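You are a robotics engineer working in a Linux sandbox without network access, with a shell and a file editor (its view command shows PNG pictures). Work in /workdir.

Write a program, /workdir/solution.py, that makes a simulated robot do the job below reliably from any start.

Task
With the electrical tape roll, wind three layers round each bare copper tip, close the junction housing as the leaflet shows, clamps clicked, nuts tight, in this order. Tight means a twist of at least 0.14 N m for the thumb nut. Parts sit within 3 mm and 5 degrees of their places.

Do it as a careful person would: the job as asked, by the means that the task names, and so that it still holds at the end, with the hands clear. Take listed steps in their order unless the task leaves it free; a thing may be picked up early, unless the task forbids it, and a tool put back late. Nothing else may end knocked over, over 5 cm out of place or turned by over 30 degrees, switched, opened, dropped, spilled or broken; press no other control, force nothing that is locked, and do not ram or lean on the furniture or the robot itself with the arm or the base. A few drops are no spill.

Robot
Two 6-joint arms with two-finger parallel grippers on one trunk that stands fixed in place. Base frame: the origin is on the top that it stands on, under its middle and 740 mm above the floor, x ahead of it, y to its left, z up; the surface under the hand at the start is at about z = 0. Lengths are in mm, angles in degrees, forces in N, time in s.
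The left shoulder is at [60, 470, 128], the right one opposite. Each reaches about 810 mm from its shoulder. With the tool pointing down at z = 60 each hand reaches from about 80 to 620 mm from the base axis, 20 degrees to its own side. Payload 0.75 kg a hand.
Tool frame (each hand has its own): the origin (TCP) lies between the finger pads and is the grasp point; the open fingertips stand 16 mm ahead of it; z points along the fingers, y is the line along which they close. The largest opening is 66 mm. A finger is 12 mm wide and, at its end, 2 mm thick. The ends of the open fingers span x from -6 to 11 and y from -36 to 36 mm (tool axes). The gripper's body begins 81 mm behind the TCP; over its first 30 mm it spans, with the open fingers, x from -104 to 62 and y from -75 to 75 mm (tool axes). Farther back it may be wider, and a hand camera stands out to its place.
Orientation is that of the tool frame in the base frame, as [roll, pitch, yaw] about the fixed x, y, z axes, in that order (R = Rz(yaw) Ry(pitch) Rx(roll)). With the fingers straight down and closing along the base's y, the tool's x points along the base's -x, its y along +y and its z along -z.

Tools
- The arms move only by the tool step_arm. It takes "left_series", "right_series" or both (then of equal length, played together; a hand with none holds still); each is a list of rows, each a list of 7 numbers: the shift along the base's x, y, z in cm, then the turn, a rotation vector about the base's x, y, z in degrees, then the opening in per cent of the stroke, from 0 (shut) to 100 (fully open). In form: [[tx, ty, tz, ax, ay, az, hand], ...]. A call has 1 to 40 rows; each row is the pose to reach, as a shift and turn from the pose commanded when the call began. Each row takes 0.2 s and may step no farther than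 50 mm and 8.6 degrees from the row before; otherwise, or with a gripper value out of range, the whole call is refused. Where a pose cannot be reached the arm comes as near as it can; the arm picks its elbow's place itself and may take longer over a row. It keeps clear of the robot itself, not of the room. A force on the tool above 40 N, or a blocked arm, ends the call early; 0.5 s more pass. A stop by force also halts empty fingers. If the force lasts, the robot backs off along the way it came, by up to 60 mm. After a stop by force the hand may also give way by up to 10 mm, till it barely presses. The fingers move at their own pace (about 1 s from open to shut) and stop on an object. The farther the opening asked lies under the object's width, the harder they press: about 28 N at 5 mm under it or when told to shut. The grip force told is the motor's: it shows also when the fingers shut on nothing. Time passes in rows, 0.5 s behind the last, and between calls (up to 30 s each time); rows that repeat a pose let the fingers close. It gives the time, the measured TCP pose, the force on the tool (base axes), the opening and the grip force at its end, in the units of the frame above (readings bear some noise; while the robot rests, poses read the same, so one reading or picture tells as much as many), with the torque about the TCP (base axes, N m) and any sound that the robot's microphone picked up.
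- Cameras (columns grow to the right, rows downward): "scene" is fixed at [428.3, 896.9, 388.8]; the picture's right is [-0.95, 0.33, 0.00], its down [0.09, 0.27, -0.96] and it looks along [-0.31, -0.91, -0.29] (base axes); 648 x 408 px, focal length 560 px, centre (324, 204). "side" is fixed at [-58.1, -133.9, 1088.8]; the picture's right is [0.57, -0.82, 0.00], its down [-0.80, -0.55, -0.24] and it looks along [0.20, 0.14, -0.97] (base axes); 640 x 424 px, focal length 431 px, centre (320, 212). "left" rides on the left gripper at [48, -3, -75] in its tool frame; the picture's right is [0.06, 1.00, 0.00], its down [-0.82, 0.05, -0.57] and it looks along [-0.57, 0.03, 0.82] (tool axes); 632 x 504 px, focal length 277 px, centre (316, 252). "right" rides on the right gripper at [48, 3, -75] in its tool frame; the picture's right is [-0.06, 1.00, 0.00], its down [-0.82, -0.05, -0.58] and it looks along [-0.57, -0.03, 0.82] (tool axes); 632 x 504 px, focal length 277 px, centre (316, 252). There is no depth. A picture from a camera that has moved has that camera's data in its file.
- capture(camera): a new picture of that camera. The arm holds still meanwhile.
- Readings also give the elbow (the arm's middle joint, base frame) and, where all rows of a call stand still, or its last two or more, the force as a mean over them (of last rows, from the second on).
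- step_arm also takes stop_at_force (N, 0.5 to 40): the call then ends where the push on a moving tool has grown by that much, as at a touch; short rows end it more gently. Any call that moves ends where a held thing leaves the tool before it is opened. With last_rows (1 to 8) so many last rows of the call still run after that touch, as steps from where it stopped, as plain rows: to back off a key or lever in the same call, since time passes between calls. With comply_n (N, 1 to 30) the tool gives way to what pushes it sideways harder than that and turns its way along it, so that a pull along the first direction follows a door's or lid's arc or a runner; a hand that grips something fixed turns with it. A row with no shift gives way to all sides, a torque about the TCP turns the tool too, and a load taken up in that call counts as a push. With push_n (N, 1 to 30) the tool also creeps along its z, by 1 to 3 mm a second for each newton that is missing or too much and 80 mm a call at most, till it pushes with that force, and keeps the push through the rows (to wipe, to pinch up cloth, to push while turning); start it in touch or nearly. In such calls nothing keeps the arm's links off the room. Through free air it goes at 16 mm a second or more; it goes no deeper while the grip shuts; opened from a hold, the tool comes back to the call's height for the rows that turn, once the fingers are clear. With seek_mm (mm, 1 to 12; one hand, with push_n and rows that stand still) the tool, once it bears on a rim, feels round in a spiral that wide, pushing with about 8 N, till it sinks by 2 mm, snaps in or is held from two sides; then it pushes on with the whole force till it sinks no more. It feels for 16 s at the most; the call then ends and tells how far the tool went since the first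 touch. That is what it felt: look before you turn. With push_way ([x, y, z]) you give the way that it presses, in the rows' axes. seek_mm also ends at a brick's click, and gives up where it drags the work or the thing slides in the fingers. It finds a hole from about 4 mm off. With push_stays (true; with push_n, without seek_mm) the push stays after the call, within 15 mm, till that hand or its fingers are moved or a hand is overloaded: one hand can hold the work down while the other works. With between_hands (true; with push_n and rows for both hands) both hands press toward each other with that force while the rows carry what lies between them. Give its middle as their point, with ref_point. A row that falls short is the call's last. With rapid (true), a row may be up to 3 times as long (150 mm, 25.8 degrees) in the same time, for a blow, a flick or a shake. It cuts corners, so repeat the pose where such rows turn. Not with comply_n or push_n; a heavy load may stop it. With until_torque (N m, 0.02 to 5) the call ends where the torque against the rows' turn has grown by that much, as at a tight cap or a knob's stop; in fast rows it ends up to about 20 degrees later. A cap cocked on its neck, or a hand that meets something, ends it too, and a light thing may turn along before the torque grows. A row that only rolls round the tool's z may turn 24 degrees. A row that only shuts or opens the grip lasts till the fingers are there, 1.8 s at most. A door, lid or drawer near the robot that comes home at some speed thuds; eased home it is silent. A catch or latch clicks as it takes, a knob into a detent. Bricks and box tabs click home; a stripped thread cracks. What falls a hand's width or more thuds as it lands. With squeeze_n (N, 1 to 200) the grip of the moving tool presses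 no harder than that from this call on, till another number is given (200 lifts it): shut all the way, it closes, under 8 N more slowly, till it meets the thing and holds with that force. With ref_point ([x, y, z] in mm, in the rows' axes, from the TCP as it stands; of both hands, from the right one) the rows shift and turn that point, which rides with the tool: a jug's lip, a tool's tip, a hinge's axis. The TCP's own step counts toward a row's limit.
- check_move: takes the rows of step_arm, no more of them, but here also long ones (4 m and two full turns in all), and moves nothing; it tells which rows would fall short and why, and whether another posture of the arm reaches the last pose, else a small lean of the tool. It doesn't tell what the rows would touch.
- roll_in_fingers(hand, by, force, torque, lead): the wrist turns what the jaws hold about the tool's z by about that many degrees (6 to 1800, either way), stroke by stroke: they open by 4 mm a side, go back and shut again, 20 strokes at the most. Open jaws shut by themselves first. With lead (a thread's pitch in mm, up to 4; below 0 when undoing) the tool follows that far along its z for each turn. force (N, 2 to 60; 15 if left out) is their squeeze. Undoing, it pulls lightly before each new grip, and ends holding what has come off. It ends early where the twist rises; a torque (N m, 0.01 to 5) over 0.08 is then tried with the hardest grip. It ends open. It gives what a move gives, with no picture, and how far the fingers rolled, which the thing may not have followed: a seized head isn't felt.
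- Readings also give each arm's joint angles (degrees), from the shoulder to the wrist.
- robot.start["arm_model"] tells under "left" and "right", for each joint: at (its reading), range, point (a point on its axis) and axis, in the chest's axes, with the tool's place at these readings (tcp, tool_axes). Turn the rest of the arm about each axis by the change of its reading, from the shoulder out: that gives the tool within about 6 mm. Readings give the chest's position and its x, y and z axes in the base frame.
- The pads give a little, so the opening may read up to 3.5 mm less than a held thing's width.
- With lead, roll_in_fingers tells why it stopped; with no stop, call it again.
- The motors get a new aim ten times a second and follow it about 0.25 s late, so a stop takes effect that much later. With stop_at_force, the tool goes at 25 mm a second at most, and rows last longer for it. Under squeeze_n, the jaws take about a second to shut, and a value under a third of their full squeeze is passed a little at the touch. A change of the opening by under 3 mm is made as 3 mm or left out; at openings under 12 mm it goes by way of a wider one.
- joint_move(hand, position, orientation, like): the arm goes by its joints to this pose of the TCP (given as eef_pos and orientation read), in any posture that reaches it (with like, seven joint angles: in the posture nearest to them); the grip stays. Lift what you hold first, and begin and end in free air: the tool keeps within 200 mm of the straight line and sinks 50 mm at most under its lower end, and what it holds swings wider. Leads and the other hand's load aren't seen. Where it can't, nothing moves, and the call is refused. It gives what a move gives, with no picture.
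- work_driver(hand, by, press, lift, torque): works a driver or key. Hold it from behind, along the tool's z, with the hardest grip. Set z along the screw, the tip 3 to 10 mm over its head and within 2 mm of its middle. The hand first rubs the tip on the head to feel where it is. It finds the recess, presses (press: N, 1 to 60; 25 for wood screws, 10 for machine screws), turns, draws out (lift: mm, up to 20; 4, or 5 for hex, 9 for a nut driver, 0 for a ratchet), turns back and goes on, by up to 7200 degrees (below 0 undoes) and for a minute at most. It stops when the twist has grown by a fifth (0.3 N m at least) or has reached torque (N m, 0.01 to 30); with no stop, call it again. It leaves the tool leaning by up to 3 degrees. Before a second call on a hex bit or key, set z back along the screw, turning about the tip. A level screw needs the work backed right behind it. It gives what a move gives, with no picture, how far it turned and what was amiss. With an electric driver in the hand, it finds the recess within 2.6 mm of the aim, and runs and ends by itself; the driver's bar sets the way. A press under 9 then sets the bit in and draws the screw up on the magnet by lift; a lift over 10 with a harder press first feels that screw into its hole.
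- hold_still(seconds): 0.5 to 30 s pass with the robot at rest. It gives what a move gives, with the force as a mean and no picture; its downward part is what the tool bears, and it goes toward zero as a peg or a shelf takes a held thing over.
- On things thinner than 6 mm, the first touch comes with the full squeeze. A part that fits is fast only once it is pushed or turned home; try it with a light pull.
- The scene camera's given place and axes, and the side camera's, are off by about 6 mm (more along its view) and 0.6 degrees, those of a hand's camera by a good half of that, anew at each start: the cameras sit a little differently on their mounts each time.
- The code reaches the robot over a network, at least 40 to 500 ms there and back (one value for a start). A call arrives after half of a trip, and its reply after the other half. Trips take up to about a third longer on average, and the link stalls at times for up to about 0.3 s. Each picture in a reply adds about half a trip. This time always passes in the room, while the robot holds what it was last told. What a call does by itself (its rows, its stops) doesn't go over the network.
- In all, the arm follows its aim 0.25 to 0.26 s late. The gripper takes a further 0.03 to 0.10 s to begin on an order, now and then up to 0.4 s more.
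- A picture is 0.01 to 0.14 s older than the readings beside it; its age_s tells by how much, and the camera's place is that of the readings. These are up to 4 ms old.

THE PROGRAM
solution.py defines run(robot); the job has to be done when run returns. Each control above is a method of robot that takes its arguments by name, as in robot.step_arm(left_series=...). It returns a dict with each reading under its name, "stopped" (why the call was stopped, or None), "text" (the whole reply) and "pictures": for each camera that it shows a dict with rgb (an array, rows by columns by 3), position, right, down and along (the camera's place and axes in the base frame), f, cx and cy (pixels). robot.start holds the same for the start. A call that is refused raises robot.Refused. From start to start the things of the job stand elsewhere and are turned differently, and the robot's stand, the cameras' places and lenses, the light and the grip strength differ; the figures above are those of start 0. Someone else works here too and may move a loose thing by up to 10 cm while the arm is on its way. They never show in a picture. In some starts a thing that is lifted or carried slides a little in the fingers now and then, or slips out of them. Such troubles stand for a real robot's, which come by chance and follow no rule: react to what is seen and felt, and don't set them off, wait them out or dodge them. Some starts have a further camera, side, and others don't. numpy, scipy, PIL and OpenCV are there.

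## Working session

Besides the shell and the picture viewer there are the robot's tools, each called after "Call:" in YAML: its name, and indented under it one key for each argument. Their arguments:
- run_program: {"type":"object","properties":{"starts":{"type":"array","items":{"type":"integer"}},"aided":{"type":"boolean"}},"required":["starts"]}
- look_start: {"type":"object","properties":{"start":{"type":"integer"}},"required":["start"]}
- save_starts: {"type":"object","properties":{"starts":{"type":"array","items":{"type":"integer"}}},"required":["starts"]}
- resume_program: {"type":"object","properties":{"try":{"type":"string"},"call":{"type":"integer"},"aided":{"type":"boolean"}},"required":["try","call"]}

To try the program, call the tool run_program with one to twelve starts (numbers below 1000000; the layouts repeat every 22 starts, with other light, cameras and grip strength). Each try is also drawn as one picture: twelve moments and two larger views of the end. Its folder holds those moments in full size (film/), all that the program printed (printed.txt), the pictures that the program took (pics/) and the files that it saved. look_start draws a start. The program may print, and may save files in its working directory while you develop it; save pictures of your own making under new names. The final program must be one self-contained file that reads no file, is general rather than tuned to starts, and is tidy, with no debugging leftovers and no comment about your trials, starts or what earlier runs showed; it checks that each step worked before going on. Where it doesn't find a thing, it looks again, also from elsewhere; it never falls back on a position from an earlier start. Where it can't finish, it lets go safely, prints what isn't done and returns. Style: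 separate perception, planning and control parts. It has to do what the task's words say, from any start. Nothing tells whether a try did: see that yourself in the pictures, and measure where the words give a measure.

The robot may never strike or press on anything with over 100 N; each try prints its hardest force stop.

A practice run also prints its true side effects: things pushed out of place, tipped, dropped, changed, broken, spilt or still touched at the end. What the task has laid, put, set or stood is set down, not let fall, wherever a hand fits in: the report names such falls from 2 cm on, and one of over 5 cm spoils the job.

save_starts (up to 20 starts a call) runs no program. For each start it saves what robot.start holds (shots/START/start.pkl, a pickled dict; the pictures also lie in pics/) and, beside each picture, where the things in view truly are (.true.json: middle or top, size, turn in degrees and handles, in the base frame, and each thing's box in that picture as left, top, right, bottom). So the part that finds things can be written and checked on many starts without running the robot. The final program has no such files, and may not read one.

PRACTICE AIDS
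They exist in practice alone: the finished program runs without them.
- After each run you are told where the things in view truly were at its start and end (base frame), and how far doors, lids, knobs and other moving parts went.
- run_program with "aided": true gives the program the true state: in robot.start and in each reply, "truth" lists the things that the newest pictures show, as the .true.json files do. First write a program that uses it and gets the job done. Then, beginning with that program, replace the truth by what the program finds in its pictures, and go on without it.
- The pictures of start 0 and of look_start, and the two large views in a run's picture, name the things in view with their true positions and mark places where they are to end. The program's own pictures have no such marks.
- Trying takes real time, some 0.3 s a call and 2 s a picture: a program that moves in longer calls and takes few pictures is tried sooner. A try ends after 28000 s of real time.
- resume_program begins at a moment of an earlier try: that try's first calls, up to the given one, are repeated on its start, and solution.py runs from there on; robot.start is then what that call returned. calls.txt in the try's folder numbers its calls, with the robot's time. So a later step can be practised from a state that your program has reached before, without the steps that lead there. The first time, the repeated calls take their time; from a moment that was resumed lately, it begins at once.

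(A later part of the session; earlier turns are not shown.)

```bash
cd /workdir && cat src/20_planning.py src/30_control.py
```

```text
# ======================================================================================
# Planning
# ======================================================================================

def box_points(low, high, spacing):
    """Points all over the surface of a box."""
    axes = [np.linspace(a, b, int(np.ceil(abs(b - a) / spacing)) + 1) for a, b in zip(low, high)]
    points = np.array(list(itertools.product(*axes)))
    return points[((points == low) | (points == high)).any(1)]


FINGER_POINTS = np.vstack([np.linspace(a, b, 10) for a, b in (
    ((-1, 0, 16.2), (-27, 6, -47)), ((9, 0, 16.2), (19, 6, -47)),
    ((-1, 2.3, 16.2), (-27, 30, -47)), ((9, 2.3, 16.2), (21, 30, -47)))]
    + [box_points((-27, 5, -70), (32, 35, -45), 15)])
BODY_POINTS = np.vstack([box_points(*each, 18) for each in (
    ((-20, -75, -100), (25, 75, -70)), ((25, -20, -100), (60, 20, -76)),
    ((-104, -22, -125), (-20, 22, -88)), ((-116, -22, -135), (-70, 22, -108)),
    ((-35, -40, -220), (35, 40, -100)))])
# The robot's camera pole and its arms' feet, as cylinders: two ends and a radius.
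ROBOT_PARTS = [((0, 0, 0), (0, 0, 57), 50), ((0, 0, 0), (0, 0, 98), 32),
               ((0, 0, 98), (-165, 0, 570), 21),
               ((60, 470, 0), (60, 470, 180), 68), ((60, -470, 0), (60, -470, 180), 68)]


def hand_points(gap):
    finger = FINGER_POINTS + Y * gap / 2
    return np.vstack([finger, finger * (1, -1, 1), BODY_POINTS])


def distance_beyond(beyond):
    return (np.linalg.norm(np.maximum(beyond, 0), axis=1) + np.minimum(beyond.max(1), 0)).min()


def box_distance(points, pose, half):
    return distance_beyond(np.abs(pose.inv()(points)) - half)


def cylinder_distance(points, a, b, radius):
    axis, offsets = np.subtract(b, a), points - np.add(a, b) / 2
    along = offsets @ unit(axis)
    across = np.linalg.norm(offsets - np.outer(along, unit(axis)), axis=1)
    return distance_beyond(np.c_[across - radius, np.abs(along) - np.linalg.norm(axis) / 2])


class Part:
    def __init__(self, kind, pose):
        self.kind, self.pose = kind, pose

    def distance(self, points):
        half = self.kind.half
        if self.kind in (ROLL, NUT):
            return cylinder_distance(points, self.pose(-Z * half), self.pose(Z * half), half[0])
        return box_distance(points, self.pose, half)


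class Scene:
    """What is known to stand on the table."""

    def __init__(self, housing):
        self.housing = housing
        self.loose, self.fitted = [], []
        self.table = TableMap()
        self.upright = {1, -1}

    @property
    def covered(self):
        return any(part.kind is COVER for part in self.fitted)

    def end(self, side):
        """The housing's frame, turned so that this end (1 or -1) is the one at +y."""
        return self.housing @ lying(0, 0, 90 - 90 * side)

    def solids(self):
        """The housing and what is fitted to it, as boxes that stand on the table: for each
        the pose of its foot, and its half width, half length and height."""
        solids = [(self.housing, BOARD), (self.housing, BOX)]
        for side in (1, -1):
            solids.append((self.end(side) @ Pose(Y * STUD_Y), np.array([3, 3, STUD_TOP])))
            if side in self.upright:
                solids.append((self.end(side) @ Pose(JOINT_PIVOT * (1, 1, 0)),
                               np.array([4, 4, JOINT_PIVOT[2] + JOINT_LENGTH])))
        return solids + [(lying(*part.pose.p[:2], part.pose.yaw), corner + Z * part.pose.p[2])
                         for part in self.fitted for corner in part.kind.blocks()]

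    def level_at(self, point):
        local = np.abs(self.housing.inv()(point)[:2])
        if self.covered and (local < BOX[:2]).all():
            return BOX[2] + COVER.PLATE
        return BOARD[2] if (local < BOARD[:2]).all() else 0.0

    def clearance(self, points, ignore=None, floor=0.0):
        """How far the points are from everything that stands higher than the floor."""
        distances = [cylinder_distance(points, *each) for each in ROBOT_PARTS]
        distances += [part.distance(points) for part in self.loose if part is not ignore]
        distances += [box_distance(points, pose, size) for pose, size in self.solids()
                      if size[2] > floor + 3]
        return min(*distances, self.table.distance(points))


# ---- Grasps

def grasp_at(point, pad, turn):
    """The tool in a part's frame, with the tool's point `pad` on the part's `point`."""
    return Pose(np.asarray(point, float) - turn @ pad, turn)


Grasp = namedtuple("Grasp", "tool width cost")
GRASPS = {
    ROLL: [Grasp(grasp_at(Z * 1.2, (4, 0, 10.7), pointing_down(0, pitch)), 49, -pitch / 15)
           for pitch in (0, -15)],
    NUT: [Grasp(grasp_at(Z * 1.0, (0.5, 0, 10.2), pointing_down()), 22, 0)]
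    + [Grasp(grasp_at((0, 0, 0), (4, 0, 12.5), pointing_down(0, pitch)), 22, 1)
       for pitch in (12, -20, 40, -50, 90)],
    COVER: [Grasp(grasp_at(Z * 3.0, (4, 0, 10.7), pointing_down(90, pitch)), 30, -pitch / 15)
            for pitch in (0, -15)],
    CLAMP: [Grasp(grasp_at((0, 0, 0), (5.5, 0, 12.5), pointing_down(90, pitch)), 40, pitch % 90 > 0)
            for pitch in (0, 20, -20, 40, -50, 90, -90, 70, -70, 110, -110, 130, 180)]
    + [Grasp(grasp_at((x, 0, 0), (5.5, 0, 12.5), rot(X * turn) @ pointing_down()),
             16 if turn % 180 == 0 else 20, 2.5)
       for turn in (0, 90, 180, -90) for x in (-11, 11)],
}
PLAY = 14.0         # how much wider than a part the fingers open
HOVER = 42.0        # height above a grasp from which the hand looks and comes down
ROOM = 20.0         # a clearance that is as good as any
DETOUR = 3.0        # the gain in rating that is worth setting a part down on the way
Plan = namedtuple("Plan", "rating arm grasp start goal direct")


class Errand:
    """Where a part has to go: to one of the goals, held in one of the grasps. With `shifts`
    it is not let go there, but moved about by these."""

    def __init__(self, kind, goals, grasps=None, shifts=None):
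        self.kind, self.goals, self.shifts = kind, goals, shifts
        self.grasps = grasps or GRASPS[kind]


def rate_hand(scene, arm, tool, gap, floor, ignore=None):
    """Rates the room that the hand has at a pose and straight above it; below 0 it has none."""
    if tool.R[2, 2] > -0.6 or abs(tool.R[2, 1]) > 0.3:
        return -np.inf
    above = tool.shifted(Z * HOVER)
    room = min(ROOM, arm.margin(tool), arm.margin(above))
    if room < 0:
        return room - 100
    points = hand_points(gap)
    room = min(room, 2 * (tool(BODY_POINTS)[:, 2].min() - floor) - 8,
               scene.clearance(np.vstack([tool(points), above(points)]), ignore, floor))
    awkward = np.abs(arm.chain.joints(tool)[[3, 5]]).sum() / 300 + 30 * abs(tool.R[2, 1])
    return min(room, 4.5 + room * 0.35) - awkward


def best_pose(scene, arm, part, grasp, poses, shifts=None):
    """Of these poses of the part, the one at which the hand has most room, and its rating."""
    gap = grasp.width if shifts else min(grasp.width + PLAY, arm.STROKE)
    best = (-np.inf, None)
    for pose in poses:
        rating = np.inf
        for at in map(pose.shifted, shifts or [0]):
            floor = min(at.p[2] - np.abs(at.R[2]) @ part.kind.half, STUD_TOP)
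            rating = min(rating, rate_hand(scene, arm, at @ grasp.tool, gap, floor, part) - grasp.cost)
            if rating <= best[0]:
                break
        else:
            best = (rating, pose)
    return best


def alike(kind, pose):
    return [pose @ symmetry for symmetry in kind.symmetries]


def stopovers(scene, part):
    """Poses on free spots of the table near the housing at which a part may be set down."""
    kind, spots = part.kind, []
    body = box_points(-kind.half, kind.half, 15)
    grid = np.array(list(itertools.product(range(100, 400, 20), range(-340, 360, 20))))
    for spot in grid[np.argsort(np.linalg.norm(grid - scene.housing.p[:2] * (1.3, 0.5), axis=1))]:
        if (len(spots) < 8 and all(np.linalg.norm(spot - other) > 70 for other in spots)
                and scene.clearance(Pose((*spot, 8))(body), part) > 32):
            spots.append(spot)
    yaws = (0,) if kind in (ROLL, NUT) else range(0, 180, 30)
    return [kind.resting(*spot, yaw + scene.housing.yaw, rest) for spot in spots for yaw in yaws
            for rest in kind.rests[:3 if kind is CLAMP else 1]]


def plan_carry(scene, arms, part, errand):
    """The next carry that brings a part to its goal: straight there, or to a free spot from
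    which it is taken in another way."""
    kind = part.kind
    ways = list(itertools.product(arms, GRASPS[kind]))

    def ratings(poses, shifts=None):
        found = [best_pose(scene, arm, part, grasp, poses, shifts) for arm, grasp in ways]
        return np.array([each[0] for each in found]), [each[1] for each in found]

    first, starts = ratings(alike(kind, part.pose))
    last, goals = ratings(errand.goals, errand.shifts)
    last[[not any(grasp is each for each in errand.grasps) for _, grasp in ways]] = -np.inf
    onward = last
    if np.minimum(first, last).max() < min(first.max(), last.max()) - DETOUR:
        table = [ratings(alike(kind, stop)) for stop in stopovers(scene, part)]
        room = np.array([each[0] for each in table]).reshape(-1, len(ways))
        for _ in range(2 if table else 0):
            worth = np.minimum(room, onward).max(1)
            through = np.minimum(room, worth[:, None])
            onward = np.maximum(last, through.max(0) - DETOUR)
    rating = np.minimum(first - (onward > last) * DETOUR, onward)
    way = int((rating + 0.01 * np.maximum(onward, -ROOM)).argmax())
    direct = onward[way] == last[way]
    goal = goals[way] if direct else table[through[:, way].argmax()][1][way]
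    return Plan(rating[way] + DETOUR * (not direct), *ways[way], starts[way], goal, direct)


# ---- Routes

def straight_path(chain, start, goal, shares):
    """Poses at these shares of the straight way. The tool turns the way its joints allow."""
    q0, q1, twist = chain.joints(start), chain.joints(goal), start.twist_to(goal)
    if np.linalg.norm(twist[3:]) < 20 and np.abs(q1 - q0)[3:].max() < 150:
        return [start.moved(share * twist) for share in shares]
    return [Pose(start.p + share * twist[:3], chain.pose(q0 + share * (q1 - q0)).R)
            for share in shares]


def plan_route(scene, arm, start, goal, points, ignore):
    """Waypoints from start to goal along which the points, in the tool's frame, stay clear."""
    def room_at(pose):
        return min(scene.clearance(pose(points), ignore), 5 * arm.margin(pose))

    def room_along(route):
        poses = [pose for a, b in zip([start] + route, route) for pose in straight_path(
            arm.chain, a, b, np.linspace(0, 1, 2 + int(np.abs(a.twist_to(b) * (1, 1, 1, 3, 3, 3)).max() / 15)))]
        jumps = np.abs(np.diff([arm.chain.joints(pose) for pose in poses], axis=0)).max()
        return min(map(room_at, poses)) if jumps < 45 else -np.inf

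    def routes():
        yield [goal]
        for height in (max(start.p[2], goal.p[2]), 110, 150, 190):
            rise, fall = (Pose((*end.p[:2], max(height, end.p[2])), end.R) for end in (start, goal))
            yield [rise, fall, goal]
            for y in (goal.p[1] / 2 + 110 * arm.side, 260 * arm.side):
                via = np.array([240, y, max(height, 110)])
                yield [rise, Pose(via, goal.R), fall, goal]
                yield [rise, Pose(via, start.R), Pose(via, goal.R), fall, goal]

    wanted = min(ROOM, room_at(start) - 2, room_at(goal) - 2)
    best = (-np.inf, None)
    for route in routes():
        best = max(best, (room_along(route), route), key=lambda each: each[0])
        if best[0] >= wanted:
            break
    if best[0] < min(wanted, 3):
        raise Trouble(f"no clear way for the {arm.name} hand to {goal.p.round()}")
    return best[1]


# ======================================================================================
# Control
# ======================================================================================

class Dropped(Trouble):
    """A held part has left the fingers."""


Held = namedtuple("Held", "part in_tool as_taken gap")


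class Friction:
    """Learns by how much each joint's aim has to lead it, beyond its sag, before the joint
    moves: the middle and the half width of its dead band."""

    def __init__(self):
        self.state = np.c_[np.zeros(6), [0.32, 0.48, 0.55, 0.15, 0.12, 0.3]]
        self.spread = np.tile(spread_of(0.3, 0.1), (6, 1, 1))

    def reset(self):
        self.state[:, 0] = 0
        self.spread[:, 0, 0] += 0.1

    def lead(self, ways):
        return self.state[:, 0] + ways * self.state[:, 1]

    def learn(self, lead, ways, moved):
        travel = np.abs(moved).max()
        self.spread[:, 0, 0] += (0.03 + 0.01 * min(travel, 40)) ** 2
        for i, way in enumerate(ways):
            middle, band = self.state[i]
            edge, noise = lead[i], 0.11 + 0.015 * min(travel, 12)
            if way == 0:
                if abs(moved[i]) < 0.25:
                    continue
                way = np.sign(moved[i])
            elif way * moved[i] < 0.06:
                edge = way * max(way * edge + 0.12, way * middle + band)
            row = np.array([1.0, way])
            gain = self.spread[i] @ row / (row @ self.spread[i] @ row + noise ** 2)
            self.state[i] += gain * (edge - row @ self.state[i])
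            self.spread[i] -= np.outer(gain, row @ self.spread[i])
        self.state = np.clip(self.state, (-2.5, 0.06), (2.5, 1.0))


class Arm:
    """One arm with its gripper and camera, moved in true poses."""

    ROW_TIME, ROW_SHIFT, ROW_TURN, CALL_ROWS = 0.2, 48.0, 8.3, 40
    STROKE = 66.1
    WEIGHTS = np.array([1.0, 1.0, 0.5, 0.7, 0.7, 1.2])      # of a miss in each axis
    SAG = np.array([0.0, 0.135, 0.19, 1.5, 0.7, 0.0])       # degrees for each N m of weight
    JERK = np.array([0.08, 0.1, 0.1, 0.13, 0.15, 0.1])      # by which a joint misses a small step

    def __init__(self, robot, name, side):
        self.robot, self.name, self.side = robot, name, side
        self.chain = Chain(side)
        self.errors = ArmErrors(self.chain)
        self.friction = Friction()
        self.take_readings(robot.start)
        self.aim = self.reading
        self.opening = self.STROKE
        self.held = None
        self.sounds = []
        picture = robot.start["pictures"][name]
        self.table_colours = [table_colour(picture)]
        axes = np.column_stack([picture["right"], picture["down"], picture["along"]])
        self.mount = self.reading.inv() @ Pose(picture["position"],
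                                               Rotation.from_matrix(axes).as_matrix())

    def take_readings(self, reply):
        self.reply = reply
        turn = Rotation.from_euler("xyz", reply[self.name + "_orientation"], degrees=True)
        self.reading = Pose(reply[self.name + "_eef_pos"], turn.as_matrix())
        self.q = self.chain.joints(self.reading)
        self.force = np.array(reply[self.name + "_ft_force"])
        self.moment = np.array(reply[self.name + "_moment"])
        self.gap = reply[self.name + "_finger_gap"]

    @property
    def pose(self):
        return self.errors.true_pose(self.q)

    def look(self):
        picture = self.robot.capture(camera=self.name)["pictures"][self.name]
        self.table_colours.append(table_colour(picture))
        table = np.median(self.table_colours, axis=0)
        return self.update(View(picture, table, self.pose, self.mount, self.gap, self.q))

    def update(self, view):
        """Give one of this arm's views the best known pose of its camera."""
        view.tool, view.mount = self.errors.true_pose(view.posture), self.mount
        view.hide_fingers()
        return view

    def take_reply(self, reply):
        self.take_readings(reply)
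        self.sounds += re.findall(r"heard: (.*)", reply["text"])

    def sag(self, q):
        return self.SAG * self.chain.gravity(q)

    def aim_for(self, q, ways=0):
        """The aim that brings the joints to q when they come these ways."""
        return self.chain.pose(q - self.sag(q) + self.friction.lead(ways))

    def anchor(self):
        """Give the robot an aim outright, at which the arm rests where it is: for a beginning,
        and after the robot has changed the aim by itself."""
        self.friction.reset()
        self.aim = self.aim_for(self.q)
        try:
            self.take_reply(self.robot.joint_move(
                hand=self.name, position=self.aim.p.tolist(),
                orientation=Rotation.from_matrix(self.aim.R).as_euler("xyz", degrees=True).tolist(),
                like=self.reply[self.name + "_joint angles"]))
        except self.robot.Refused:
            self.aim = self.reading

    def play(self, twists, **options):
        """One call of rows, each a twist from the aim. Returns why it ended early, or None."""
        percent = float(np.clip(100 * self.opening / self.STROKE, 0, 100))
        series = [[*(twist * (0.1, 0.1, 0.1, 1, 1, 1)).tolist(), percent] for twist in twists]
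        reply = self.robot.step_arm(**{self.name + "_series": series}, **options)
        self.take_reply(reply)
        self.aim = self.aim.moved(twists[-1])
        short = re.search(r"hand out of reach.*", reply["text"])
        if short or "push_n" in options or "commanded pose is now" in reply["text"]:
            self.anchor()
        if self.held and self.gap < self.held.gap - 5:
            raise Dropped(f"the {self.held.part.kind.name} slipped out of the fingers")
        return reply["stopped"] or (short and short.group())

    def send(self, aims, **options):
        """Pass through these aims, one a row where their steps allow that."""
        rows, last = [], self.aim
        for aim in aims:
            step = last.twist_to(aim)
            parts = int(max(np.linalg.norm(step[:3]) / self.ROW_SHIFT,
                            np.linalg.norm(step[3:]) / self.ROW_TURN)) + 1
            rows += [last.moved(step * (k + 1) / parts) for k in range(parts)]
            last = aim
        for first in range(0, len(rows), self.CALL_ROWS):
            batch = rows[first:first + self.CALL_ROWS]
            stopped = self.play([self.aim.twist_to(row) for row in batch], **options)
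            if stopped:
                return stopped
        return None

    def roll(self, angle, speed, **options):
        """Turn the last joint alone, clockwise for a positive angle."""
        count = int(np.ceil(abs(angle) / (speed * self.ROW_TIME)))
        axis = np.r_[0, 0, 0, self.aim.R[:, 2]]
        return self.play([axis * angle * min(k + 1, count) / count for k in range(count + 1)], **options)

    def follow(self, poses, touching=False, **options):
        """Pass through these true poses, one a row, leading each joint by its friction."""
        start = anchor = self.q
        ways, aims = np.zeros(6), []
        for pose in poses:
            q = self.errors.joints_for(pose)
            going = np.abs(q - anchor) > 0.03
            ways = np.where(going, np.sign(q - anchor), ways)
            anchor = np.where(going, q, anchor)
            aims.append(self.aim_for(q, ways))
        stopped = self.send(aims + aims[-1:], **options)
        if not (stopped or touching):
            lead = self.chain.joints(self.aim) + self.sag(self.q) - self.q
            self.friction.learn(lead, ways, self.q - start)
        return stopped

    def path(self, target, speed):
        """One pose a row along the straight way to the target, easing in and out."""
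        start = self.pose
        length = max(np.linalg.norm(target.p - start.p),
                     3 * np.abs(self.chain.joints(target) - self.chain.joints(start)).max())
        count = max(1, int(np.ceil(1.5 * length / (speed * self.ROW_TIME))))
        return straight_path(self.chain, start, target,
                             0.5 - 0.5 * np.cos(np.pi * np.arange(1, count + 1) / count))

    def miss(self, target):
        twist = self.pose.twist_to(target) * self.WEIGHTS
        return max(np.linalg.norm(twist[:3]), np.linalg.norm(twist[3:]))

    def nearer(self, target):
        """A pose near the target that takes only those joints whose step outweighs its jerk."""
        miss = self.pose.twist_to(target) * self.WEIGHTS
        jacobian = self.chain.jacobian(self.q) * self.WEIGHTS[:, None]
        options = []
        for joints in list(itertools.product((0, 1), repeat=6))[1:]:
            moving = jacobian * joints
            step = np.linalg.lstsq(moving, miss, rcond=None)[0]
            options.append((np.sum((miss - moving @ step) ** 2) + np.sum((moving * self.JERK) ** 2), step))
        return self.errors.true_pose(self.q + min(options, key=lambda each: each[0])[1])

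    def margin(self, target):
        return self.chain.margin(self.errors.joints_for(target, rounds=1))

    def go(self, target, speed=150.0, within=None, **options):
        """Move to a true pose; with `within`, correct until the tool is that near.
        Returns why the move ended early, or None."""
        if self.margin(target) < 0:
            raise Trouble(f"the {self.name} arm does not reach {target.p.round()}")
        stopped = self.follow(self.path(target, speed), **options)
        for _ in range(7 if within else 0):
            if stopped or self.miss(target) < within:
                return stopped
            stopped = self.follow(self.path(self.nearer(target), 20.0), **options)
        if within and not stopped and self.miss(target) > within + 4:
            self.friction.reset()
            return "it does not get to its aim"
        return stopped

    def sink(self, target, beyond):
        """Come straight down in small steps until something bears the tool, at most so far
        beyond the target. The steps are the smaller the stiffer the arm is."""
        lever = np.hypot(*(target.p - self.chain.shoulder)[:2])
        step = np.clip((lever / 200) ** 2, 1.0, 4.0)
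        for height in np.arange(self.pose.p[2] - target.p[2] - step, -beyond - step, -step):
            stopped = self.go(target.shifted(Z * height), 20, touching=True)
            if stopped or (height < 3 and self.pose.p[2] - target.p[2] - height > 0.5 + step / 2):
                return

    def move(self, target, speed=150.0, within=None):
        """Move through free air."""
        stopped = self.go(target, speed, within)
        if stopped:
            raise Trouble(f"the {self.name} hand was held up: {stopped}")

    @property
    def carried(self):
        """The pose of the held part."""
        return self.pose @ self.held.in_tool

    def placing(self, pose):
        """The tool's pose at which the held part has this pose."""
        return pose @ self.held.in_tool.inv()

    def grip(self, opening, **options):
        """Set the fingers' gap, with the joints at rest in the middle of their dead bands."""
        rows = 2 + int(abs(opening - self.gap) / 12)
        self.opening = opening
        return self.send([self.aim_for(self.q)] * rows, **options)

    def press(self, force, seconds, **options):
        """Push straight down with this force."""
        self.send([self.aim] * round(seconds / self.ROW_TIME), push_n=force, push_way=[0, 0, -1],
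                  **options)

    def sight_housing(self, view, housing, covered=False):
        """Correct the arm's error model, and the view's pose, by the housing in the view."""
        fit = fit_tool_to_housing(view, housing, 4 * self.errors.spread(view.posture), covered)
        if fit.support < 0.6 or fit.count < 60:
            return False
        self.errors.add(view.posture, view.tool.moved(fit.x), fit.information)
        view.tool = self.errors.true_pose(view.posture)
        return True
```

```bash
cd /workdir && cat src/40_workbench.py dev/head.py dev/x7.py
```

```text
class Workbench:
    """Both arms and the scene: looking, travelling, picking up and setting down."""

    WANTED = {ROLL: 1, CLAMP: 2, COVER: 1, NUT: 2}

    def __init__(self, robot):
        self.arms = [Arm(robot, "left", 1), Arm(robot, "right", -1)]
        self.scene = None

    # ---- Moving about

    @staticmethod
    def survey_pose(arm, y):
        return Pose((200, arm.side * y, 250), pointing_down(-90 * arm.side))

    def park_pose(self, arm):
        return self.survey_pose(arm, 400)

    def travel(self, arm, goal, within=None):
        """Bring one hand to a pose by a clear way, with the other hand parked."""
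        for other in self.arms:
            if other is not arm and other.miss(self.park_pose(other)) > 30:
                self.route(other, self.park_pose(other))
        self.route(arm, goal, within)

    def route(self, arm, goal, within=None):
        route = [goal]
        if self.scene:
            points, ignore = hand_points(arm.gap), None
            if arm.held:
                part, half = arm.held.part, arm.held.part.kind.half
                points = np.vstack([points, arm.held.in_tool(box_points(-half, half, 12))])
                ignore = part
            route = plan_route(self.scene, arm, arm.pose, goal, points, ignore)
        for pose in route:
            if pose is goal or arm.miss(pose) > 8:
                arm.move(pose, 130 if arm.held else 220, within if pose is goal else None)

    def park(self):
        for arm in sorted(self.arms, key=lambda each: each.pose.p[2]):
            self.route(arm, self.park_pose(arm))

    # ---- Looking

    def sweep(self, arm, offset=0.0):
        views = []
        for y in (590, 470, 350, 230, 110, 0):
            self.travel(arm, self.survey_pose(arm, y).shifted(np.array([1, arm.side, 0]) * offset))
            views.append(arm.look())
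        return views

    def get_bearings(self):
        """Calibrate cameras and arms, and find the housing and the loose parts."""
        for arm in sorted(self.arms, key=lambda each: -each.side * each.pose.p[1]):
            arm.anchor()
            self.route(arm, self.park_pose(arm))
        views = {arm: self.sweep(arm) for arm in self.arms}
        for arm in self.arms:
            arm.mount, fit = fit_mount(views[arm])
            if fit.support < 0.6:
                raise Trouble(f"the {arm.name} camera does not show its fingers")
        found = [(*find_housing(arm.update(view)), arm, view)
                 for arm in self.arms for view in views[arm][2:]]
        found.sort(key=lambda each: -each[0])
        if found[0][0] < 0.35:
            raise Trouble("the housing is not in sight")
        self.scene = Scene(found[0][1])
        for score, _, arm, view in found:
            if score > 0.3:
                arm.sight_housing(arm.update(view), self.scene.housing)
        for arm in self.arms[::-1]:
            self.calibrate(arm)
        left, right = (arm.errors.shoulder() for arm in self.arms)
        middle = np.mean([arm.chain.shoulder for arm in self.arms], axis=0)
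        change = lying(*middle[:2]) @ lying(*(left + right)[:2] / 2, bearing(left - right) - 90).inv()
        self.scene.housing = change @ self.scene.housing
        for arm in self.arms:
            arm.errors.change_frame(change)
        self.take_stock([arm.update(view) for arm in self.arms for view in views[arm]])

    def calibrate(self, arm):
        """Look at the housing from several sides and heights."""
        seen = 0
        for x, y, z, yaw, pitch in ((50, 50, 170, 20, 10), (10, 40, 150, -20, -14),
                                    (20, 110, 150, -60, 20), (-10, 110, 145, -110, 0),
                                    (0, 190, 130, -90, -25)):
            goal = Pose(self.scene.housing.p + (x, y * arm.side, z),
                        pointing_down(yaw * arm.side, pitch))
            self.travel(arm, goal)
            seen += arm.sight_housing(arm.look(), self.scene.housing)
        if seen < 3:
            raise Trouble(f"the {arm.name} camera does not make out the housing")

    def take_stock(self, views):
        """Set the scene's loose parts, and its map of the rest, by these views."""
        scene = self.scene
        sightings = sorted((each for view in views for each in detect_parts(view, scene.level_at)),
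                           key=lambda each: -each.score)
        scene.loose = []
        for _, kind, pose in sightings:
            known = scene.fitted + scene.loose
            if (sum(part.kind is kind for part in known) < self.WANTED[kind]
                    and all(np.linalg.norm((part.pose.p - pose.p)[:2]) > 18 for part in known)):
                scene.loose.append(Part(kind, pose))
        scene.table = TableMap()
        for view in views:
            for part in scene.loose:
                hide_part(view, part.kind, part.pose, 8)
            for pose, half in scene.solids():
                view.hide(view.camera.inv()(pose(box_points(half * (-1, -1, 0), half, 1000))), 6)
            scene.table.add(view)
        scene.table.settle()

    def loose(self, kind):
        """The parts of this kind that are not fitted yet; looks again if there is none."""
        for offset in (35, -35, None):
            parts = [part for part in self.scene.loose if part.kind is kind]
            if parts:
                return parts
            if offset:
                self.look_again(offset)
        raise Trouble(f"no loose {kind.name} is in sight")

    def look_again(self, offset=0.0):
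        views = []
        for arm in self.arms:
            self.travel(arm, self.park_pose(arm))
            arm.grip(arm.STROKE)
            views += self.sweep(arm, offset)
        self.take_stock(views)

    def sight_housing(self, arm):
        view = arm.look()
        arm.sight_housing(view, self.scene.housing, self.scene.covered)
        return view

    def track(self, arm, part):
        """Measure a part from close by; whether it is about where it was thought to be."""
        view = arm.look()
        pose, fit = fit_part(view, part.kind, part.pose, spread_of(5, 5, 3, 1.2, 1.2, 5))
        if fit.support > 0.45 and fit.count > 40 and outline_contrast(view, part.kind, pose) > 0.25:
            part.pose = pose
            return True
        return False

    def look_at_held(self, arm, housing=True):
        """Measure how the held part sits in the fingers, and where the housing is."""
        view, held = arm.look(), arm.held
        axes = np.kron(np.eye(2), view.tool.R)
        for sigmas in ((1.5, 0.5, 0.6, 1.5, 2, 1.5), (5, 1, 5, 3, 8, 3)):
            pose, fit = fit_part(view, held.part.kind, view.tool @ held.as_taken,
                                 axes @ spread_of(*sigmas) @ axes.T, held=True)
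            if fit.support > 0.55 and fit.count > 30:
                arm.held = held._replace(in_tool=view.tool.inv() @ pose)
                if np.linalg.norm(axes.T @ fit.x / sigmas) < 2.2:
                    break
        if np.abs(held.as_taken.twist_to(arm.held.in_tool)).max() > 3:
            arm.held = arm.held._replace(as_taken=arm.held.in_tool)
        if housing:
            hide_part(view, held.part.kind, arm.carried)
            arm.sight_housing(view, self.scene.housing, self.scene.covered)
        return view

    # ---- Picking up and setting down

    def pick(self, part, plan):
        """Take a part as planned. Returns False if it is no longer there."""
        arm, grasp, part.pose = plan.arm, plan.grasp, plan.start
        opening = min(grasp.width + PLAY, arm.STROKE)
        arm.grip(opening)
        self.travel(arm, (part.pose @ grasp.tool).shifted(Z * HOVER), within=3)
        if not self.track(arm, part) or np.linalg.norm(part.pose.p - plan.start.p) > 20:
            return False
        arm.move((part.pose @ grasp.tool).shifted(Z * 24), 50, within=1)
        if not self.track(arm, part):
            return False
        arm.move((part.pose @ grasp.tool).shifted(Z * 7), 50, within=0.7)
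        arm.go(part.pose @ grasp.tool, 20, touching=True)
        arm.grip(0)
        if abs(arm.gap + 1.5 - grasp.width) > 4:
            self.let_go(arm, opening)
            return False
        in_tool = arm.pose.inv() @ part.pose
        in_tool.p[1] = grasp.tool.inv().p[1]
        arm.held = Held(part, in_tool, in_tool, arm.gap)
        arm.go(arm.pose.shifted(Z * 25), 50)
        self.look_at_held(arm, housing=False)
        return True

    def let_go(self, arm, opening=None):
        """Open the fingers and lift the hand straight up."""
        opening, arm.held = opening or min(arm.gap + PLAY, arm.STROKE), None
        arm.grip(opening)
        arm.go(arm.pose.shifted(Z * HOVER), 60)

    def set_down(self, arm, goal):
        part = arm.held.part
        self.travel(arm, arm.placing(goal).shifted(Z * 25), within=3)
        self.look_at_held(arm)
        arm.move(arm.placing(goal).shifted(Z * 7), 50, within=1)
        arm.sink(arm.placing(goal), 6)
        part.pose = Pose((*arm.carried.p[:2], goal.p[2]), goal.R)
        self.let_go(arm)

    def fetch(self, errand):
        """Take a loose part so that it can go to the errand's goal, if need be by way of free
        spots. Returns the arm that holds it and the goal."""
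        for _ in range(9):
            part, plan = max(((part, plan_carry(self.scene, self.arms, part, errand))
                              for part in self.loose(errand.kind)),
                             key=lambda each: each[1].rating + DETOUR * each[1].direct)
            if plan.rating < 0:
                raise Trouble(f"no room to take the {errand.kind.name}")
            if not self.pick(part, plan):
                self.look_again()
            elif plan.direct:
                return plan.arm, plan.goal
            else:
                self.set_down(plan.arm, plan.goal)
        raise Trouble(f"could not get hold of the {errand.kind.name}")

    def align(self, arm, goal, within=0.6):
        """Bring the held part to a pose in free air, by sight."""
        for _ in range(3):
            arm.move(arm.placing(goal), 40, within)
            self.look_at_held(arm)
            if arm.miss(arm.placing(goal)) < within + 0.3:
                return

    def lower_onto(self, arm, touch, depth):
        """Lower the held part to the pose at which it meets its pins, and that much further.
        Returns how far it sank."""
        self.align(arm, touch.shifted(Z * 7), 1.2)
        arm.move(arm.placing(touch.shifted(Z * 3)), 20, within=0.7)
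        arm.go(arm.placing(touch.shifted(-Z * depth)), 15, touching=True)
        return touch.p[2] - arm.carried.p[2]

    def slip_on(self, arm, seat, pins):
        """Slip the held part over pins of this height, down to its seat."""
        touch = seat.shifted(Z * pins)
        self.travel(arm, arm.placing(touch.shifted(Z * 22)), within=2)
        self.look_at_held(arm)
        for _ in range(4):
            if self.lower_onto(arm, touch, 6.5) < 3:
                arm.press(8, 1, seek_mm=4)
            if arm.carried.p[2] < touch.p[2] - 3:
                arm.sink(arm.placing(seat), 4)
                if arm.carried.p[2] < seat.p[2] + 4:
                    return
            arm.go(arm.placing(touch.shifted(Z * 12)), 20, touching=True)
        raise Trouble(f"the {arm.held.part.kind.name} does not go onto its pins")


# ---- development harness
import pickle, time, traceback
np.set_printoptions(suppress=True, linewidth=170, precision=1)
LOG=[];TRACE=[];B=[None];CALLS=[]
def note(*a): TRACE.append(' '.join(str(x) for x in a))
_look=Arm.look
def look(self,tag=''):
    import sys
    v=_look(self); LOG.append((self.name,tag or sys._getframe(1).f_code.co_name,v,self.q.copy(),self.held,self.friction.state.copy(),self.chain.joints(self.aim)-self.q)); note('#%d'%(len(LOG)-1),self.name[0],LOG[-1][1],self.pose.p,'t',self.reply['clock']); return v
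Arm.look=look
_take=Arm.take_readings
def take(self,reply):
    _take(self,reply)
    known=('clock','left_','right_','left joints','right joints','chest','stops so far')
    extra=[l for l in reply['text'].split('\n') if l.strip() and not l.startswith(known)] if 'pictures' not in reply or not reply['pictures'] else []
    CALLS.append((self.name,reply['clock'],self.q.copy(),self.force,self.moment,self.gap))
    if extra: note('  >>',reply['clock'],self.name[0],' | '.join(extra)[:330])
Arm.take_readings=take
_fp=fit_part
def fit_part(view,kind,guess,spread,held=False):
    import sys
    p,f=_fp(view,kind,guess,spread,held)
    if sys._getframe(1).f_code.co_name!='detect_parts':
        note('   fit',kind.name,'held' if held else '',f.x,'%.2f'%f.support,f.count);view.parts=getattr(view,'parts',[])+[(kind.name,(view.camera.inv()@p).p,(view.camera.inv()@p).R)]
    return p,f
_fh=fit_tool_to_housing
def fit_tool_to_housing(view,housing,spread,covered=False):
    f=_fh(view,housing,spread,covered);note('   housing',np.array2string(f.x,precision=2),'%.2f'%f.support,f.count)
    c=(view.tool.moved(f.x)@view.mount).inv()@housing;view.housing=(c.p,c.R,f.support,f.count,f.information);return f
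_pc=plan_carry
def plan_carry(scene,arms,part,errand):
    t=time.time();p=_pc(scene,arms,part,errand)
    note('plan',part.kind.name,part.pose.p,'->',round(float(p.rating),1),p.arm.name,'direct' if p.direct else 'stop',p.goal and p.goal.p,p.grasp.width,p.start and (p.start@p.grasp.tool).R[:,2],p.goal and (p.goal@p.grasp.tool).R[:,2],'%.1fs'%(time.time()-t))
    return p
_send=Arm.send
SENDS=[]
def send(self,aims,**o):
    q0=self.q.copy();a0=self.chain.joints(self.aim)
    try: return _send(self,aims,**o)
    finally: SENDS.append((self.name,self.reply['clock'],q0,a0,np.array([self.chain.joints(a) for a in aims]),self.q.copy(),self.force,self.moment,self.reply[self.name+'_joint angles']))
Arm.send=send
def dump():
    pickle.dump(SENDS,open('sends.pkl','wb'))
    H=B[0].scene.housing if B[0] and B[0].scene else Pose()
    pickle.dump([dict(hand=n,tag=t,rgb=v.rgb,f=v.f,cx=v.centre[0]+.5,cy=v.centre[1]+.5,tool=(v.tool.p,v.tool.R),mount=(v.mount.p,v.mount.R),table=View.TABLE*cv2.GaussianBlur(v.rgb.astype(np.float32),(0,0),.6).mean((0,1))/v.colour.mean((0,1)),gap=v.gap,q=q,lead=ld,parts=getattr(v,'parts',[]),housing=getattr(v,'housing',None),H=(H.p,H.R)) for n,t,v,q,h,fr,ld in LOG],open('log.pkl','wb'))
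    open('trace.txt','w').write('\n'.join(TRACE));pickle.dump(CALLS,open('calls.pkl','wb'))
def things(r):
    t=r['truth']; return t if isinstance(t,list) else t['things']
def thing(r,name): return [t for t in things(r) if name in t['name']]
def say(a,tag): note(tag,a.pose.p,'F',a.force,'M',np.array2string(a.moment,precision=2),'gap',a.gap)
def run(robot):
    try: experiment(robot)
    except Exception: print(traceback.format_exc()[-700:])
    finally: dump()
class _P(pickle.Pickler):
    def persistent_id(self,o):
        if B[0] and o is B[0].arms[0].robot: return 'robot'
        if isinstance(o,(type,Kind)) :
            for k,v in globals().items():
                if v is o and (not isinstance(o,type) or o.__module__==__name__): return k
def checkpoint(b,name,extra=None):
    for a in b.arms: a.reply={k:v for k,v in a.reply.items() if k!='pictures'}
    _P(open('cp_%s.pkl'%name,'wb')).dump((b,extra));note('CHECKPOINT',name,max(a.reply['clock'] for a in b.arms))
def restore(robot,path):
    class U(pickle.Unpickler):
        def persistent_load(self,k): return robot if k=='robot' else globals()[k]
    b,extra=U(open(path,'rb')).load();B[0]=b
    for a in b.arms: a.take_readings(robot.start)
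    return b,extra
def tr(b,name,cam='scene'): return [(t['centre'],t.get('tilt'),t.get('yaw'),t.get('foot_top_z'),t.get('now')) for t in thing(b.arms[0].robot.capture(camera=cam),name)]
def bend(b,side):
    sc=b.scene;E=sc.end(side)
    def tool(a): return E@grasp_at(JOINT_PIVOT+rot(X*a)@np.array([0,5.5,46.]),np.array([4,0,FINGERTIP]),rot(-X*25)@pointing_down(0 if side>0 else 180))
    arm=b.arms[0] if side>0 else b.arms[1]
    arm.grip(arm.STROKE)
    b.travel(arm,tool(-14).shifted(Z*60));b.sight_housing(arm);arm.grip(0)
    arm.move(tool(-14),50,within=1.5);b.sight_housing(arm);arm.move(tool(-14),50,within=1.5)
    arm.follow([tool(a) for a in np.linspace(-14,103,32)[1:]],touching=True);say(arm,'bend miss %s'%arm.pose.twist_to(tool(103)))
    arm.go(arm.pose.shifted(Z*60),50);sc.upright.discard(side);arm.grip(arm.STROKE);arm.look('bent');note(tr(b,'twisted'))
def fitted(b,part,seat): part.pose=seat;b.scene.loose.remove(part);b.scene.fitted.append(part)
def clamp(b,side):
    sc=b.scene;seat=sc.end(side)@Pose((0,PIN_Y,BOARD[2]+10))
    arm,g=b.fetch(Errand(CLAMP,alike(CLAMP,seat)));part=arm.held.part;arm.sounds=[]
    checkpoint(b,'clamp%d'%side,g);b.slip_on(arm,g,11);say(arm,'on %s'%g.twist_to(arm.carried))
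    for F in(18,30):
        if arm.sounds: break
        arm.press(F,4);say(arm,'pressed %s %s'%(g.twist_to(arm.carried),arm.sounds))
    b.look_at_held(arm)
    b.let_go(arm);fitted(b,part,g);arm.look('after');note(tr(b,'clamp',arm.name))
def cover(b):
    sc=b.scene;seat=sc.housing@Pose(Z*(BOX[2]+10));er=Errand(COVER,alike(COVER,seat))
    plan=plan_carry(sc,b.arms,b.loose(COVER)[0],er)
    b.travel(plan.arm,(plan.goal@plan.grasp.tool).shifted(Z*14),within=2);b.sight_housing(plan.arm)
    arm,g=b.fetch(er);part=arm.held.part
    checkpoint(b,'cover',g);b.slip_on(arm,g,11);say(arm,'on %s'%g.twist_to(arm.carried))
    b.let_go(arm);fitted(b,part,g);arm.look('after');note(tr(b,'cover',arm.name))
def twist(arm): return arm.moment@arm.reading.R[:,2]
def nut(b,side):
    sc=b.scene;seat=sc.end(side)@Pose((0,STUD_Y,STUD_TOP+8))
    arm,g=b.fetch(Errand(NUT,alike(NUT,seat),GRASPS[NUT][:1]));checkpoint(b,'nut%d'%side,g);screw(b,arm,g)
def screw(b,arm,g):
    part=arm.held.part
    g=min(alike(NUT,g)[:24],key=lambda p:abs(arm.chain.joints(arm.placing(p))[5]+150))
    b.travel(arm,arm.placing(g.shifted(Z*35)),within=2);b.look_at_held(arm)
    note('sank',b.lower_onto(arm,g,3));say(arm,'nut %s in tool %s'%(g.twist_to(arm.carried),arm.held.in_tool.p))
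    note(tr(b,'nut',arm.name))
    for k in range(14):
        if k:
            arm.grip(32);arm.roll(-150-arm.q[5],115);say(arm,'back');v=arm.look('back');note(tr(b,'nut',arm.name))
            P,f=fit_part(v,NUT,g.shifted(-Z*min(k*.85,7.6)),spread_of(1,1,2,1,1,1));note('nut at',g.inv()(P.p),'in tool',v.tool.inv()(P.p))
            arm.move((Pose(P.p,g.R)@GRASPS[NUT][0].tool).__class__(P.p+Z*11.2,arm.pose.R),20,within=1.2)
            arm.grip(0,squeeze_n=12);say(arm,'gripped')
        for j in range(2):
            st=arm.roll(150,60,until_torque=0.08);say(arm,'rolled %.0f twist %.2f %s'%(arm.q[5],twist(arm),st))
            if st: break
        arm.held=None
        if st and k>1: break
    checkpoint(b,'snug',g)
    arm.grip(0,squeeze_n=200)
    for j in range(14):
        if arm.q[5]>165: break
        arm.roll(3,15);say(arm,'tight %.1f aim %.1f twist %.2f'%(arm.q[5],arm.chain.joints(arm.aim)[5],twist(arm)));note(tr(b,'nut',arm.name))
        if twist(arm)>0.4: break
    b.let_go(arm,40);fitted(b,part,g.shifted(-Z*7.6));arm.look('after');note(tr(b,'nut',arm.name))
def experiment(robot):
    b=B[0]=Workbench(robot);b.get_bearings();note('H',b.scene.housing.p,b.scene.housing.yaw,[(p.kind.name,p.pose.p) for p in b.scene.loose])
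    checkpoint(b,'bearings')
    for s in(1,-1): bend(b,s)
    for s in(1,-1): clamp(b,s)
    cover(b)
    for s in(1,-1): nut(b,s)
    b.park()
```

```bash
cd /workdir && cat dev/x4.py; ls runs/013_start24 runs/013_start24/film; cat dev/lib.py dev/ed.py tools.py
```

```text
def tr(b,name,cam='scene'): return [(t['centre'],t.get('tilt'),t.get('yaw'),t.get('foot_top_z'),t.get('now')) for t in thing(b.arms[0].robot.capture(camera=cam),name)]
def tape(b):
    sc=b.scene
    def around(side,turn,radius): return sc.end(side)(JOINT_PIVOT+Z*71.75)-sc.housing.p+radius*sc.housing.R@rot(-Z*360*turn)@X
    shifts=[around(s,t/8,47) for s in(1,-1) for t in range(8)]+[around(s,3.28,47)+Z*(215-HOVER) for s in(1,-1)]
    arm,g=b.fetch(Errand(ROLL,[sc.housing@lying(0,0,y) for y in range(-45,46,15)],shifts=shifts));home=arm.held.part.pose
    for side in(-1,1):
        at=lambda t,r:g.shifted(around(side,t,r))
        b.travel(arm,arm.placing(at(0,40).shifted(Z*40)),within=3);b.look_at_held(arm)
        b.align(arm,at(0,36),0.8)
        arm.go(arm.placing(at(0,23.5)),12,touching=True);say(arm,'press %s'%at(0,23.5).twist_to(arm.carried));arm.look('press')
        arm.go(arm.placing(at(0,40)),15,touching=True);arm.look('back')
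        marks=[0,.5,1,1.5,2,2.5,2.75,2.85,2.95,3.05,3.15,3.25,3.35,3.5,3.75,4,4.28] if side<0 else [0,.25,.5,.75,1,1.5,2,2.5,3,3.28]
        for t0,t1 in zip(marks,marks[1:]):
            ts=np.linspace(t0,t1,int(np.ceil((t1-t0)*30))+1)[1:]
            arm.follow([arm.placing(at(t,40+2*t)) for t in ts],touching=True);say(arm,'turn %.2f %s'%(t1,at(t1,40+2*t1).twist_to(arm.carried)));b.look_at_held(arm)
        p=arm.pose
        for z in(40,90,130,170,215):
            arm.go(p.shifted(Z*z),70,touching=True);say(arm,'lift %d'%z);note(tr(b,'twisted'))
    b.set_down(arm,home)
def bend(b,side):
    sc=b.scene;E=sc.end(side)
    def tool(a): return E@grasp_at(JOINT_PIVOT+rot(X*a)@np.array([0,5.5,46.]),np.array([4,0,FINGERTIP]),rot(-X*25)@pointing_down(0 if side>0 else 180))
    arm=b.arms[0] if side>0 else b.arms[1]
    arm.grip(arm.STROKE)
    b.travel(arm,tool(-14).shifted(Z*60));b.sight_housing(arm);arm.grip(0)
    arm.move(tool(-14),50,within=1);b.sight_housing(arm);arm.move(tool(-14),50,within=1)
    arm.follow([tool(a) for a in np.linspace(-14,103,32)[1:]],touching=True);say(arm,'bend miss %s'%arm.pose.twist_to(tool(103)))
    arm.go(arm.pose.shifted(Z*60),50);sc.upright.discard(side);arm.grip(arm.STROKE);arm.look('bent');note(tr(b,'twisted'))
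def fitted(b,part,seat): part.pose=seat;b.scene.loose.remove(part);b.scene.fitted.append(part)
def clamp(b,side):
    sc=b.scene;seat=sc.end(side)@Pose((0,PIN_Y,BOARD[2]+10))
    arm,g=b.fetch(Errand(CLAMP,alike(CLAMP,seat)));part=arm.held.part
    b.slip_on(arm,g,11);say(arm,'on %s'%g.twist_to(arm.carried))
    if side>0:
      for z in(-6,-9,-12,-15):
        arm.go(arm.placing(g.shifted(Z*z)),15,touching=True);say(arm,'clamp z %d: %s'%(z,g.twist_to(arm.carried)))
        if 'snap' in arm.reply['text'] or arm.force[2]>30: break
      b.look_at_held(arm)
    b.let_go(arm);fitted(b,part,g);arm.look('after');note(tr(b,'clamp',arm.name))
    top=sc.housing@grasp_at(sc.housing.inv()(seat.p)+Z*10,np.array([4,0,FINGERTIP]),pointing_down(-90*arm.side))
    arm.grip(0);b.travel(arm,top.shifted(Z*20),within=1);b.sight_housing(arm);arm.move(top.shifted(Z*5),30,within=.6)
    for z in(-2,-5,-8,-11,-14,-17,-20):
        arm.go(top.shifted(Z*z),15,touching=True);say(arm,'press z %d: %s'%(z,top.twist_to(arm.pose)))
        if arm.force[2]>30: break
    arm.go(top.shifted(Z*40),40,touching=True);arm.grip(arm.STROKE);arm.look('pressed');note(tr(b,'clamp',arm.name))
def cover(b):
    sc=b.scene;seat=sc.housing@Pose(Z*(BOX[2]+10));er=Errand(COVER,alike(COVER,seat))
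    plan=plan_carry(sc,b.arms,b.loose(COVER)[0],er)
    b.travel(plan.arm,(plan.goal@plan.grasp.tool).shifted(Z*14),within=2);b.sight_housing(plan.arm)
    arm,g=b.fetch(er);part=arm.held.part
    b.slip_on(arm,g,11);say(arm,'on %s'%g.twist_to(arm.carried))
    b.let_go(arm);fitted(b,part,g);arm.look('after');note(tr(b,'cover',arm.name))
def nut(b,side):
    sc=b.scene;seat=sc.end(side)@Pose((0,STUD_Y,STUD_TOP+8))
    arm,g=b.fetch(Errand(NUT,alike(NUT,seat),GRASPS[NUT][:1]));part=arm.held.part
    b.travel(arm,arm.placing(g.shifted(Z*22)),within=2)
    note('sank',b.lower_onto(arm,g,3));say(arm,'nut %s in tool %s'%(g.twist_to(arm.carried),Pose().twist_to(arm.held.in_tool)))
    b.look_at_held(arm);arm.held=None
    for k in range(12):
        arm.take_readings(arm.robot.roll_in_fingers(hand=arm.name,by=360,lead=1.0,torque=0.25));say(arm,'rolled %s'%arm.q);arm.look('rolled');note(tr(b,'nut',arm.name))
        if k==0: note(arm.reply['text'])
        if 'twist' in arm.reply['text'] or 'torque' in arm.reply['text']: break
    arm.rebase();b.let_go(arm,40);fitted(b,part,g.shifted(-Z*7.6));arm.look('after')
def experiment(robot):
    b=B[0]=Workbench(robot);b.get_bearings();note('H',b.scene.housing.p,b.scene.housing.yaw,[(p.kind.name,p.pose.p) for p in b.scene.loose])
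    tape(b)
    for s in(1,-1): bend(b,s)
    for s in(1,-1): clamp(b,s)
    cover(b)
    for s in(1,-1): nut(b,s)
    b.park()
runs/013_start24:
calls.pkl
calls.txt
cp_bearings.pkl
cp_clamp-1.pkl
cp_clamp1.pkl
cp_cover.pkl
cp_nut-1.pkl
cp_nut1.pkl
cp_snug.pkl
film
film.png
log.pkl
pics
printed.txt
sends.pkl
solution.py
trace.txt

runs/013_start24/film:
00_0s.png
01_22s.png
02_61s.png
03_92s.png
04_147s.png
05_186s.png
06_284s.png
07_364s.png
08_519s.png
09_644s.png
10_844s.png
11_916s.png
import sys,glob,types; sys.path.insert(0,'/workdir')
from tools import *
import numpy as np
np.set_printoptions(suppress=True,linewidth=170,precision=2)
for f in sorted(glob.glob('/workdir/src/[0-8]*.py')): exec(compile(open(f).read(),f,'exec'))
def rpose(rd,h): return Pose(rd[h+'_eef_pos'],Rotation.from_euler('xyz',rd[h+'_orientation'],degrees=True).as_matrix())
def campose(p):
    u,_,v=np.linalg.svd(np.column_stack([p['right'],p['down'],p['along']]));return Pose(p['position'],u@v)
def draw(view,pose,edges,z=1,col=(0,255,255),im=None,box=None):
    im=cv2.resize(view.rgb,None,fx=z,fy=z,interpolation=cv2.INTER_CUBIC) if im is None else im
    at=pose(edges.points if hasattr(edges,'points') else edges)
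    for u in view.pixels(at)[at[:,2]>5]:
        if np.abs(u).max()<3000: cv2.circle(im,(int(((u[0]+.5)*z-.5)*16),int(((u[1]+.5)*z-.5)*16)),12,col,-1,cv2.LINE_AA,4)
    return im
def views(run):
    o=[]
    D=pickle.load(open(glob.glob(f'/workdir/runs/{run}*/log.pkl')[0],'rb'))
    T={h:np.median([table_colour(d) for d in D if d['hand']==h][:30] or [np.ones(3)],axis=0) for h in('left','right')}
    for d in D:
        v=View(d,d.get('table',T[d['hand']]),Pose(*d['tool']),Pose(*d['mount']),d['gap'],d['q']);v.hide_fingers();v.tag=d['tag'];v.hand=d['hand'];v.q=d['q'];v.d=d;o.append(v)
    return o
def sub(f,a,b):
    f='/workdir/src/'+f if '/' not in f else f
    s=open(f).read(); assert s.count(a)>=1,(f,a); open(f,'w').write(s.replace(a,b,1))
def between(f,a,b,new):
    "replace from the start of a up to (not including) b"
    f='/workdir/src/'+f if '/' not in f else f
    s=open(f).read(); i=s.index(a); j=s.index(b,i+len(a)) if b else len(s); open(f,'w').write(s[:i]+new+s[j:])
import pickle, json, numpy as np, cv2
from PIL import Image
def load(s): return pickle.load(open(f'/workdir/shots/{s}/start.pkl','rb'))
def truth(s,c='scene'): return json.load(open(f'/workdir/shots/{s}/pics/000_{c}.true.json'))['things']
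def montage(ims,cols,out,scale=1.0):
    ims=[cv2.resize(i,None,fx=scale,fy=scale,interpolation=cv2.INTER_AREA if scale<1 else cv2.INTER_CUBIC) for i in ims]
    h=max(i.shape[0] for i in ims); w=max(i.shape[1] for i in ims)
    rows=(len(ims)+cols-1)//cols
    M=np.zeros((rows*h,cols*w,3),np.uint8)
    for k,i in enumerate(ims):
        M[(k//cols)*h:(k//cols)*h+i.shape[0],(k%cols)*w:(k%cols)*w+i.shape[1]]=i
    Image.fromarray(M).save(out)
def crop(im,x0,y0,x1,y1,z=4,gamma=1.0,grid=0):
    c=im[max(y0,0):y1,max(x0,0):x1]
    if gamma!=1: c=(255*(c/255.)**gamma).astype(np.uint8)
    c=cv2.resize(c,None,fx=z,fy=z,interpolation=cv2.INTER_CUBIC)
    if grid:
        for x in range((x0//grid+1)*grid,x1,grid):
            cv2.line(c,(int((x-x0+.5)*z),0),(int((x-x0+.5)*z),8),(255,255,0),1); cv2.putText(c,str(x),(int((x-x0)*z)-10,20),0,0.4,(255,255,0),1)
        for y in range((y0//grid+1)*grid,y1,grid):
            cv2.line(c,(0,int((y-y0+.5)*z)),(8,int((y-y0+.5)*z)),(255,255,0),1); cv2.putText(c,str(y),(10,int((y-y0)*z)+5),0,0.4,(255,255,0),1)
    return c
def pics(f):
    L=pickle.load(open(f,'rb'))
    return [dict(list(r['pictures'].values())[0],cam=list(r['pictures'])[0]) for r in L]
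```

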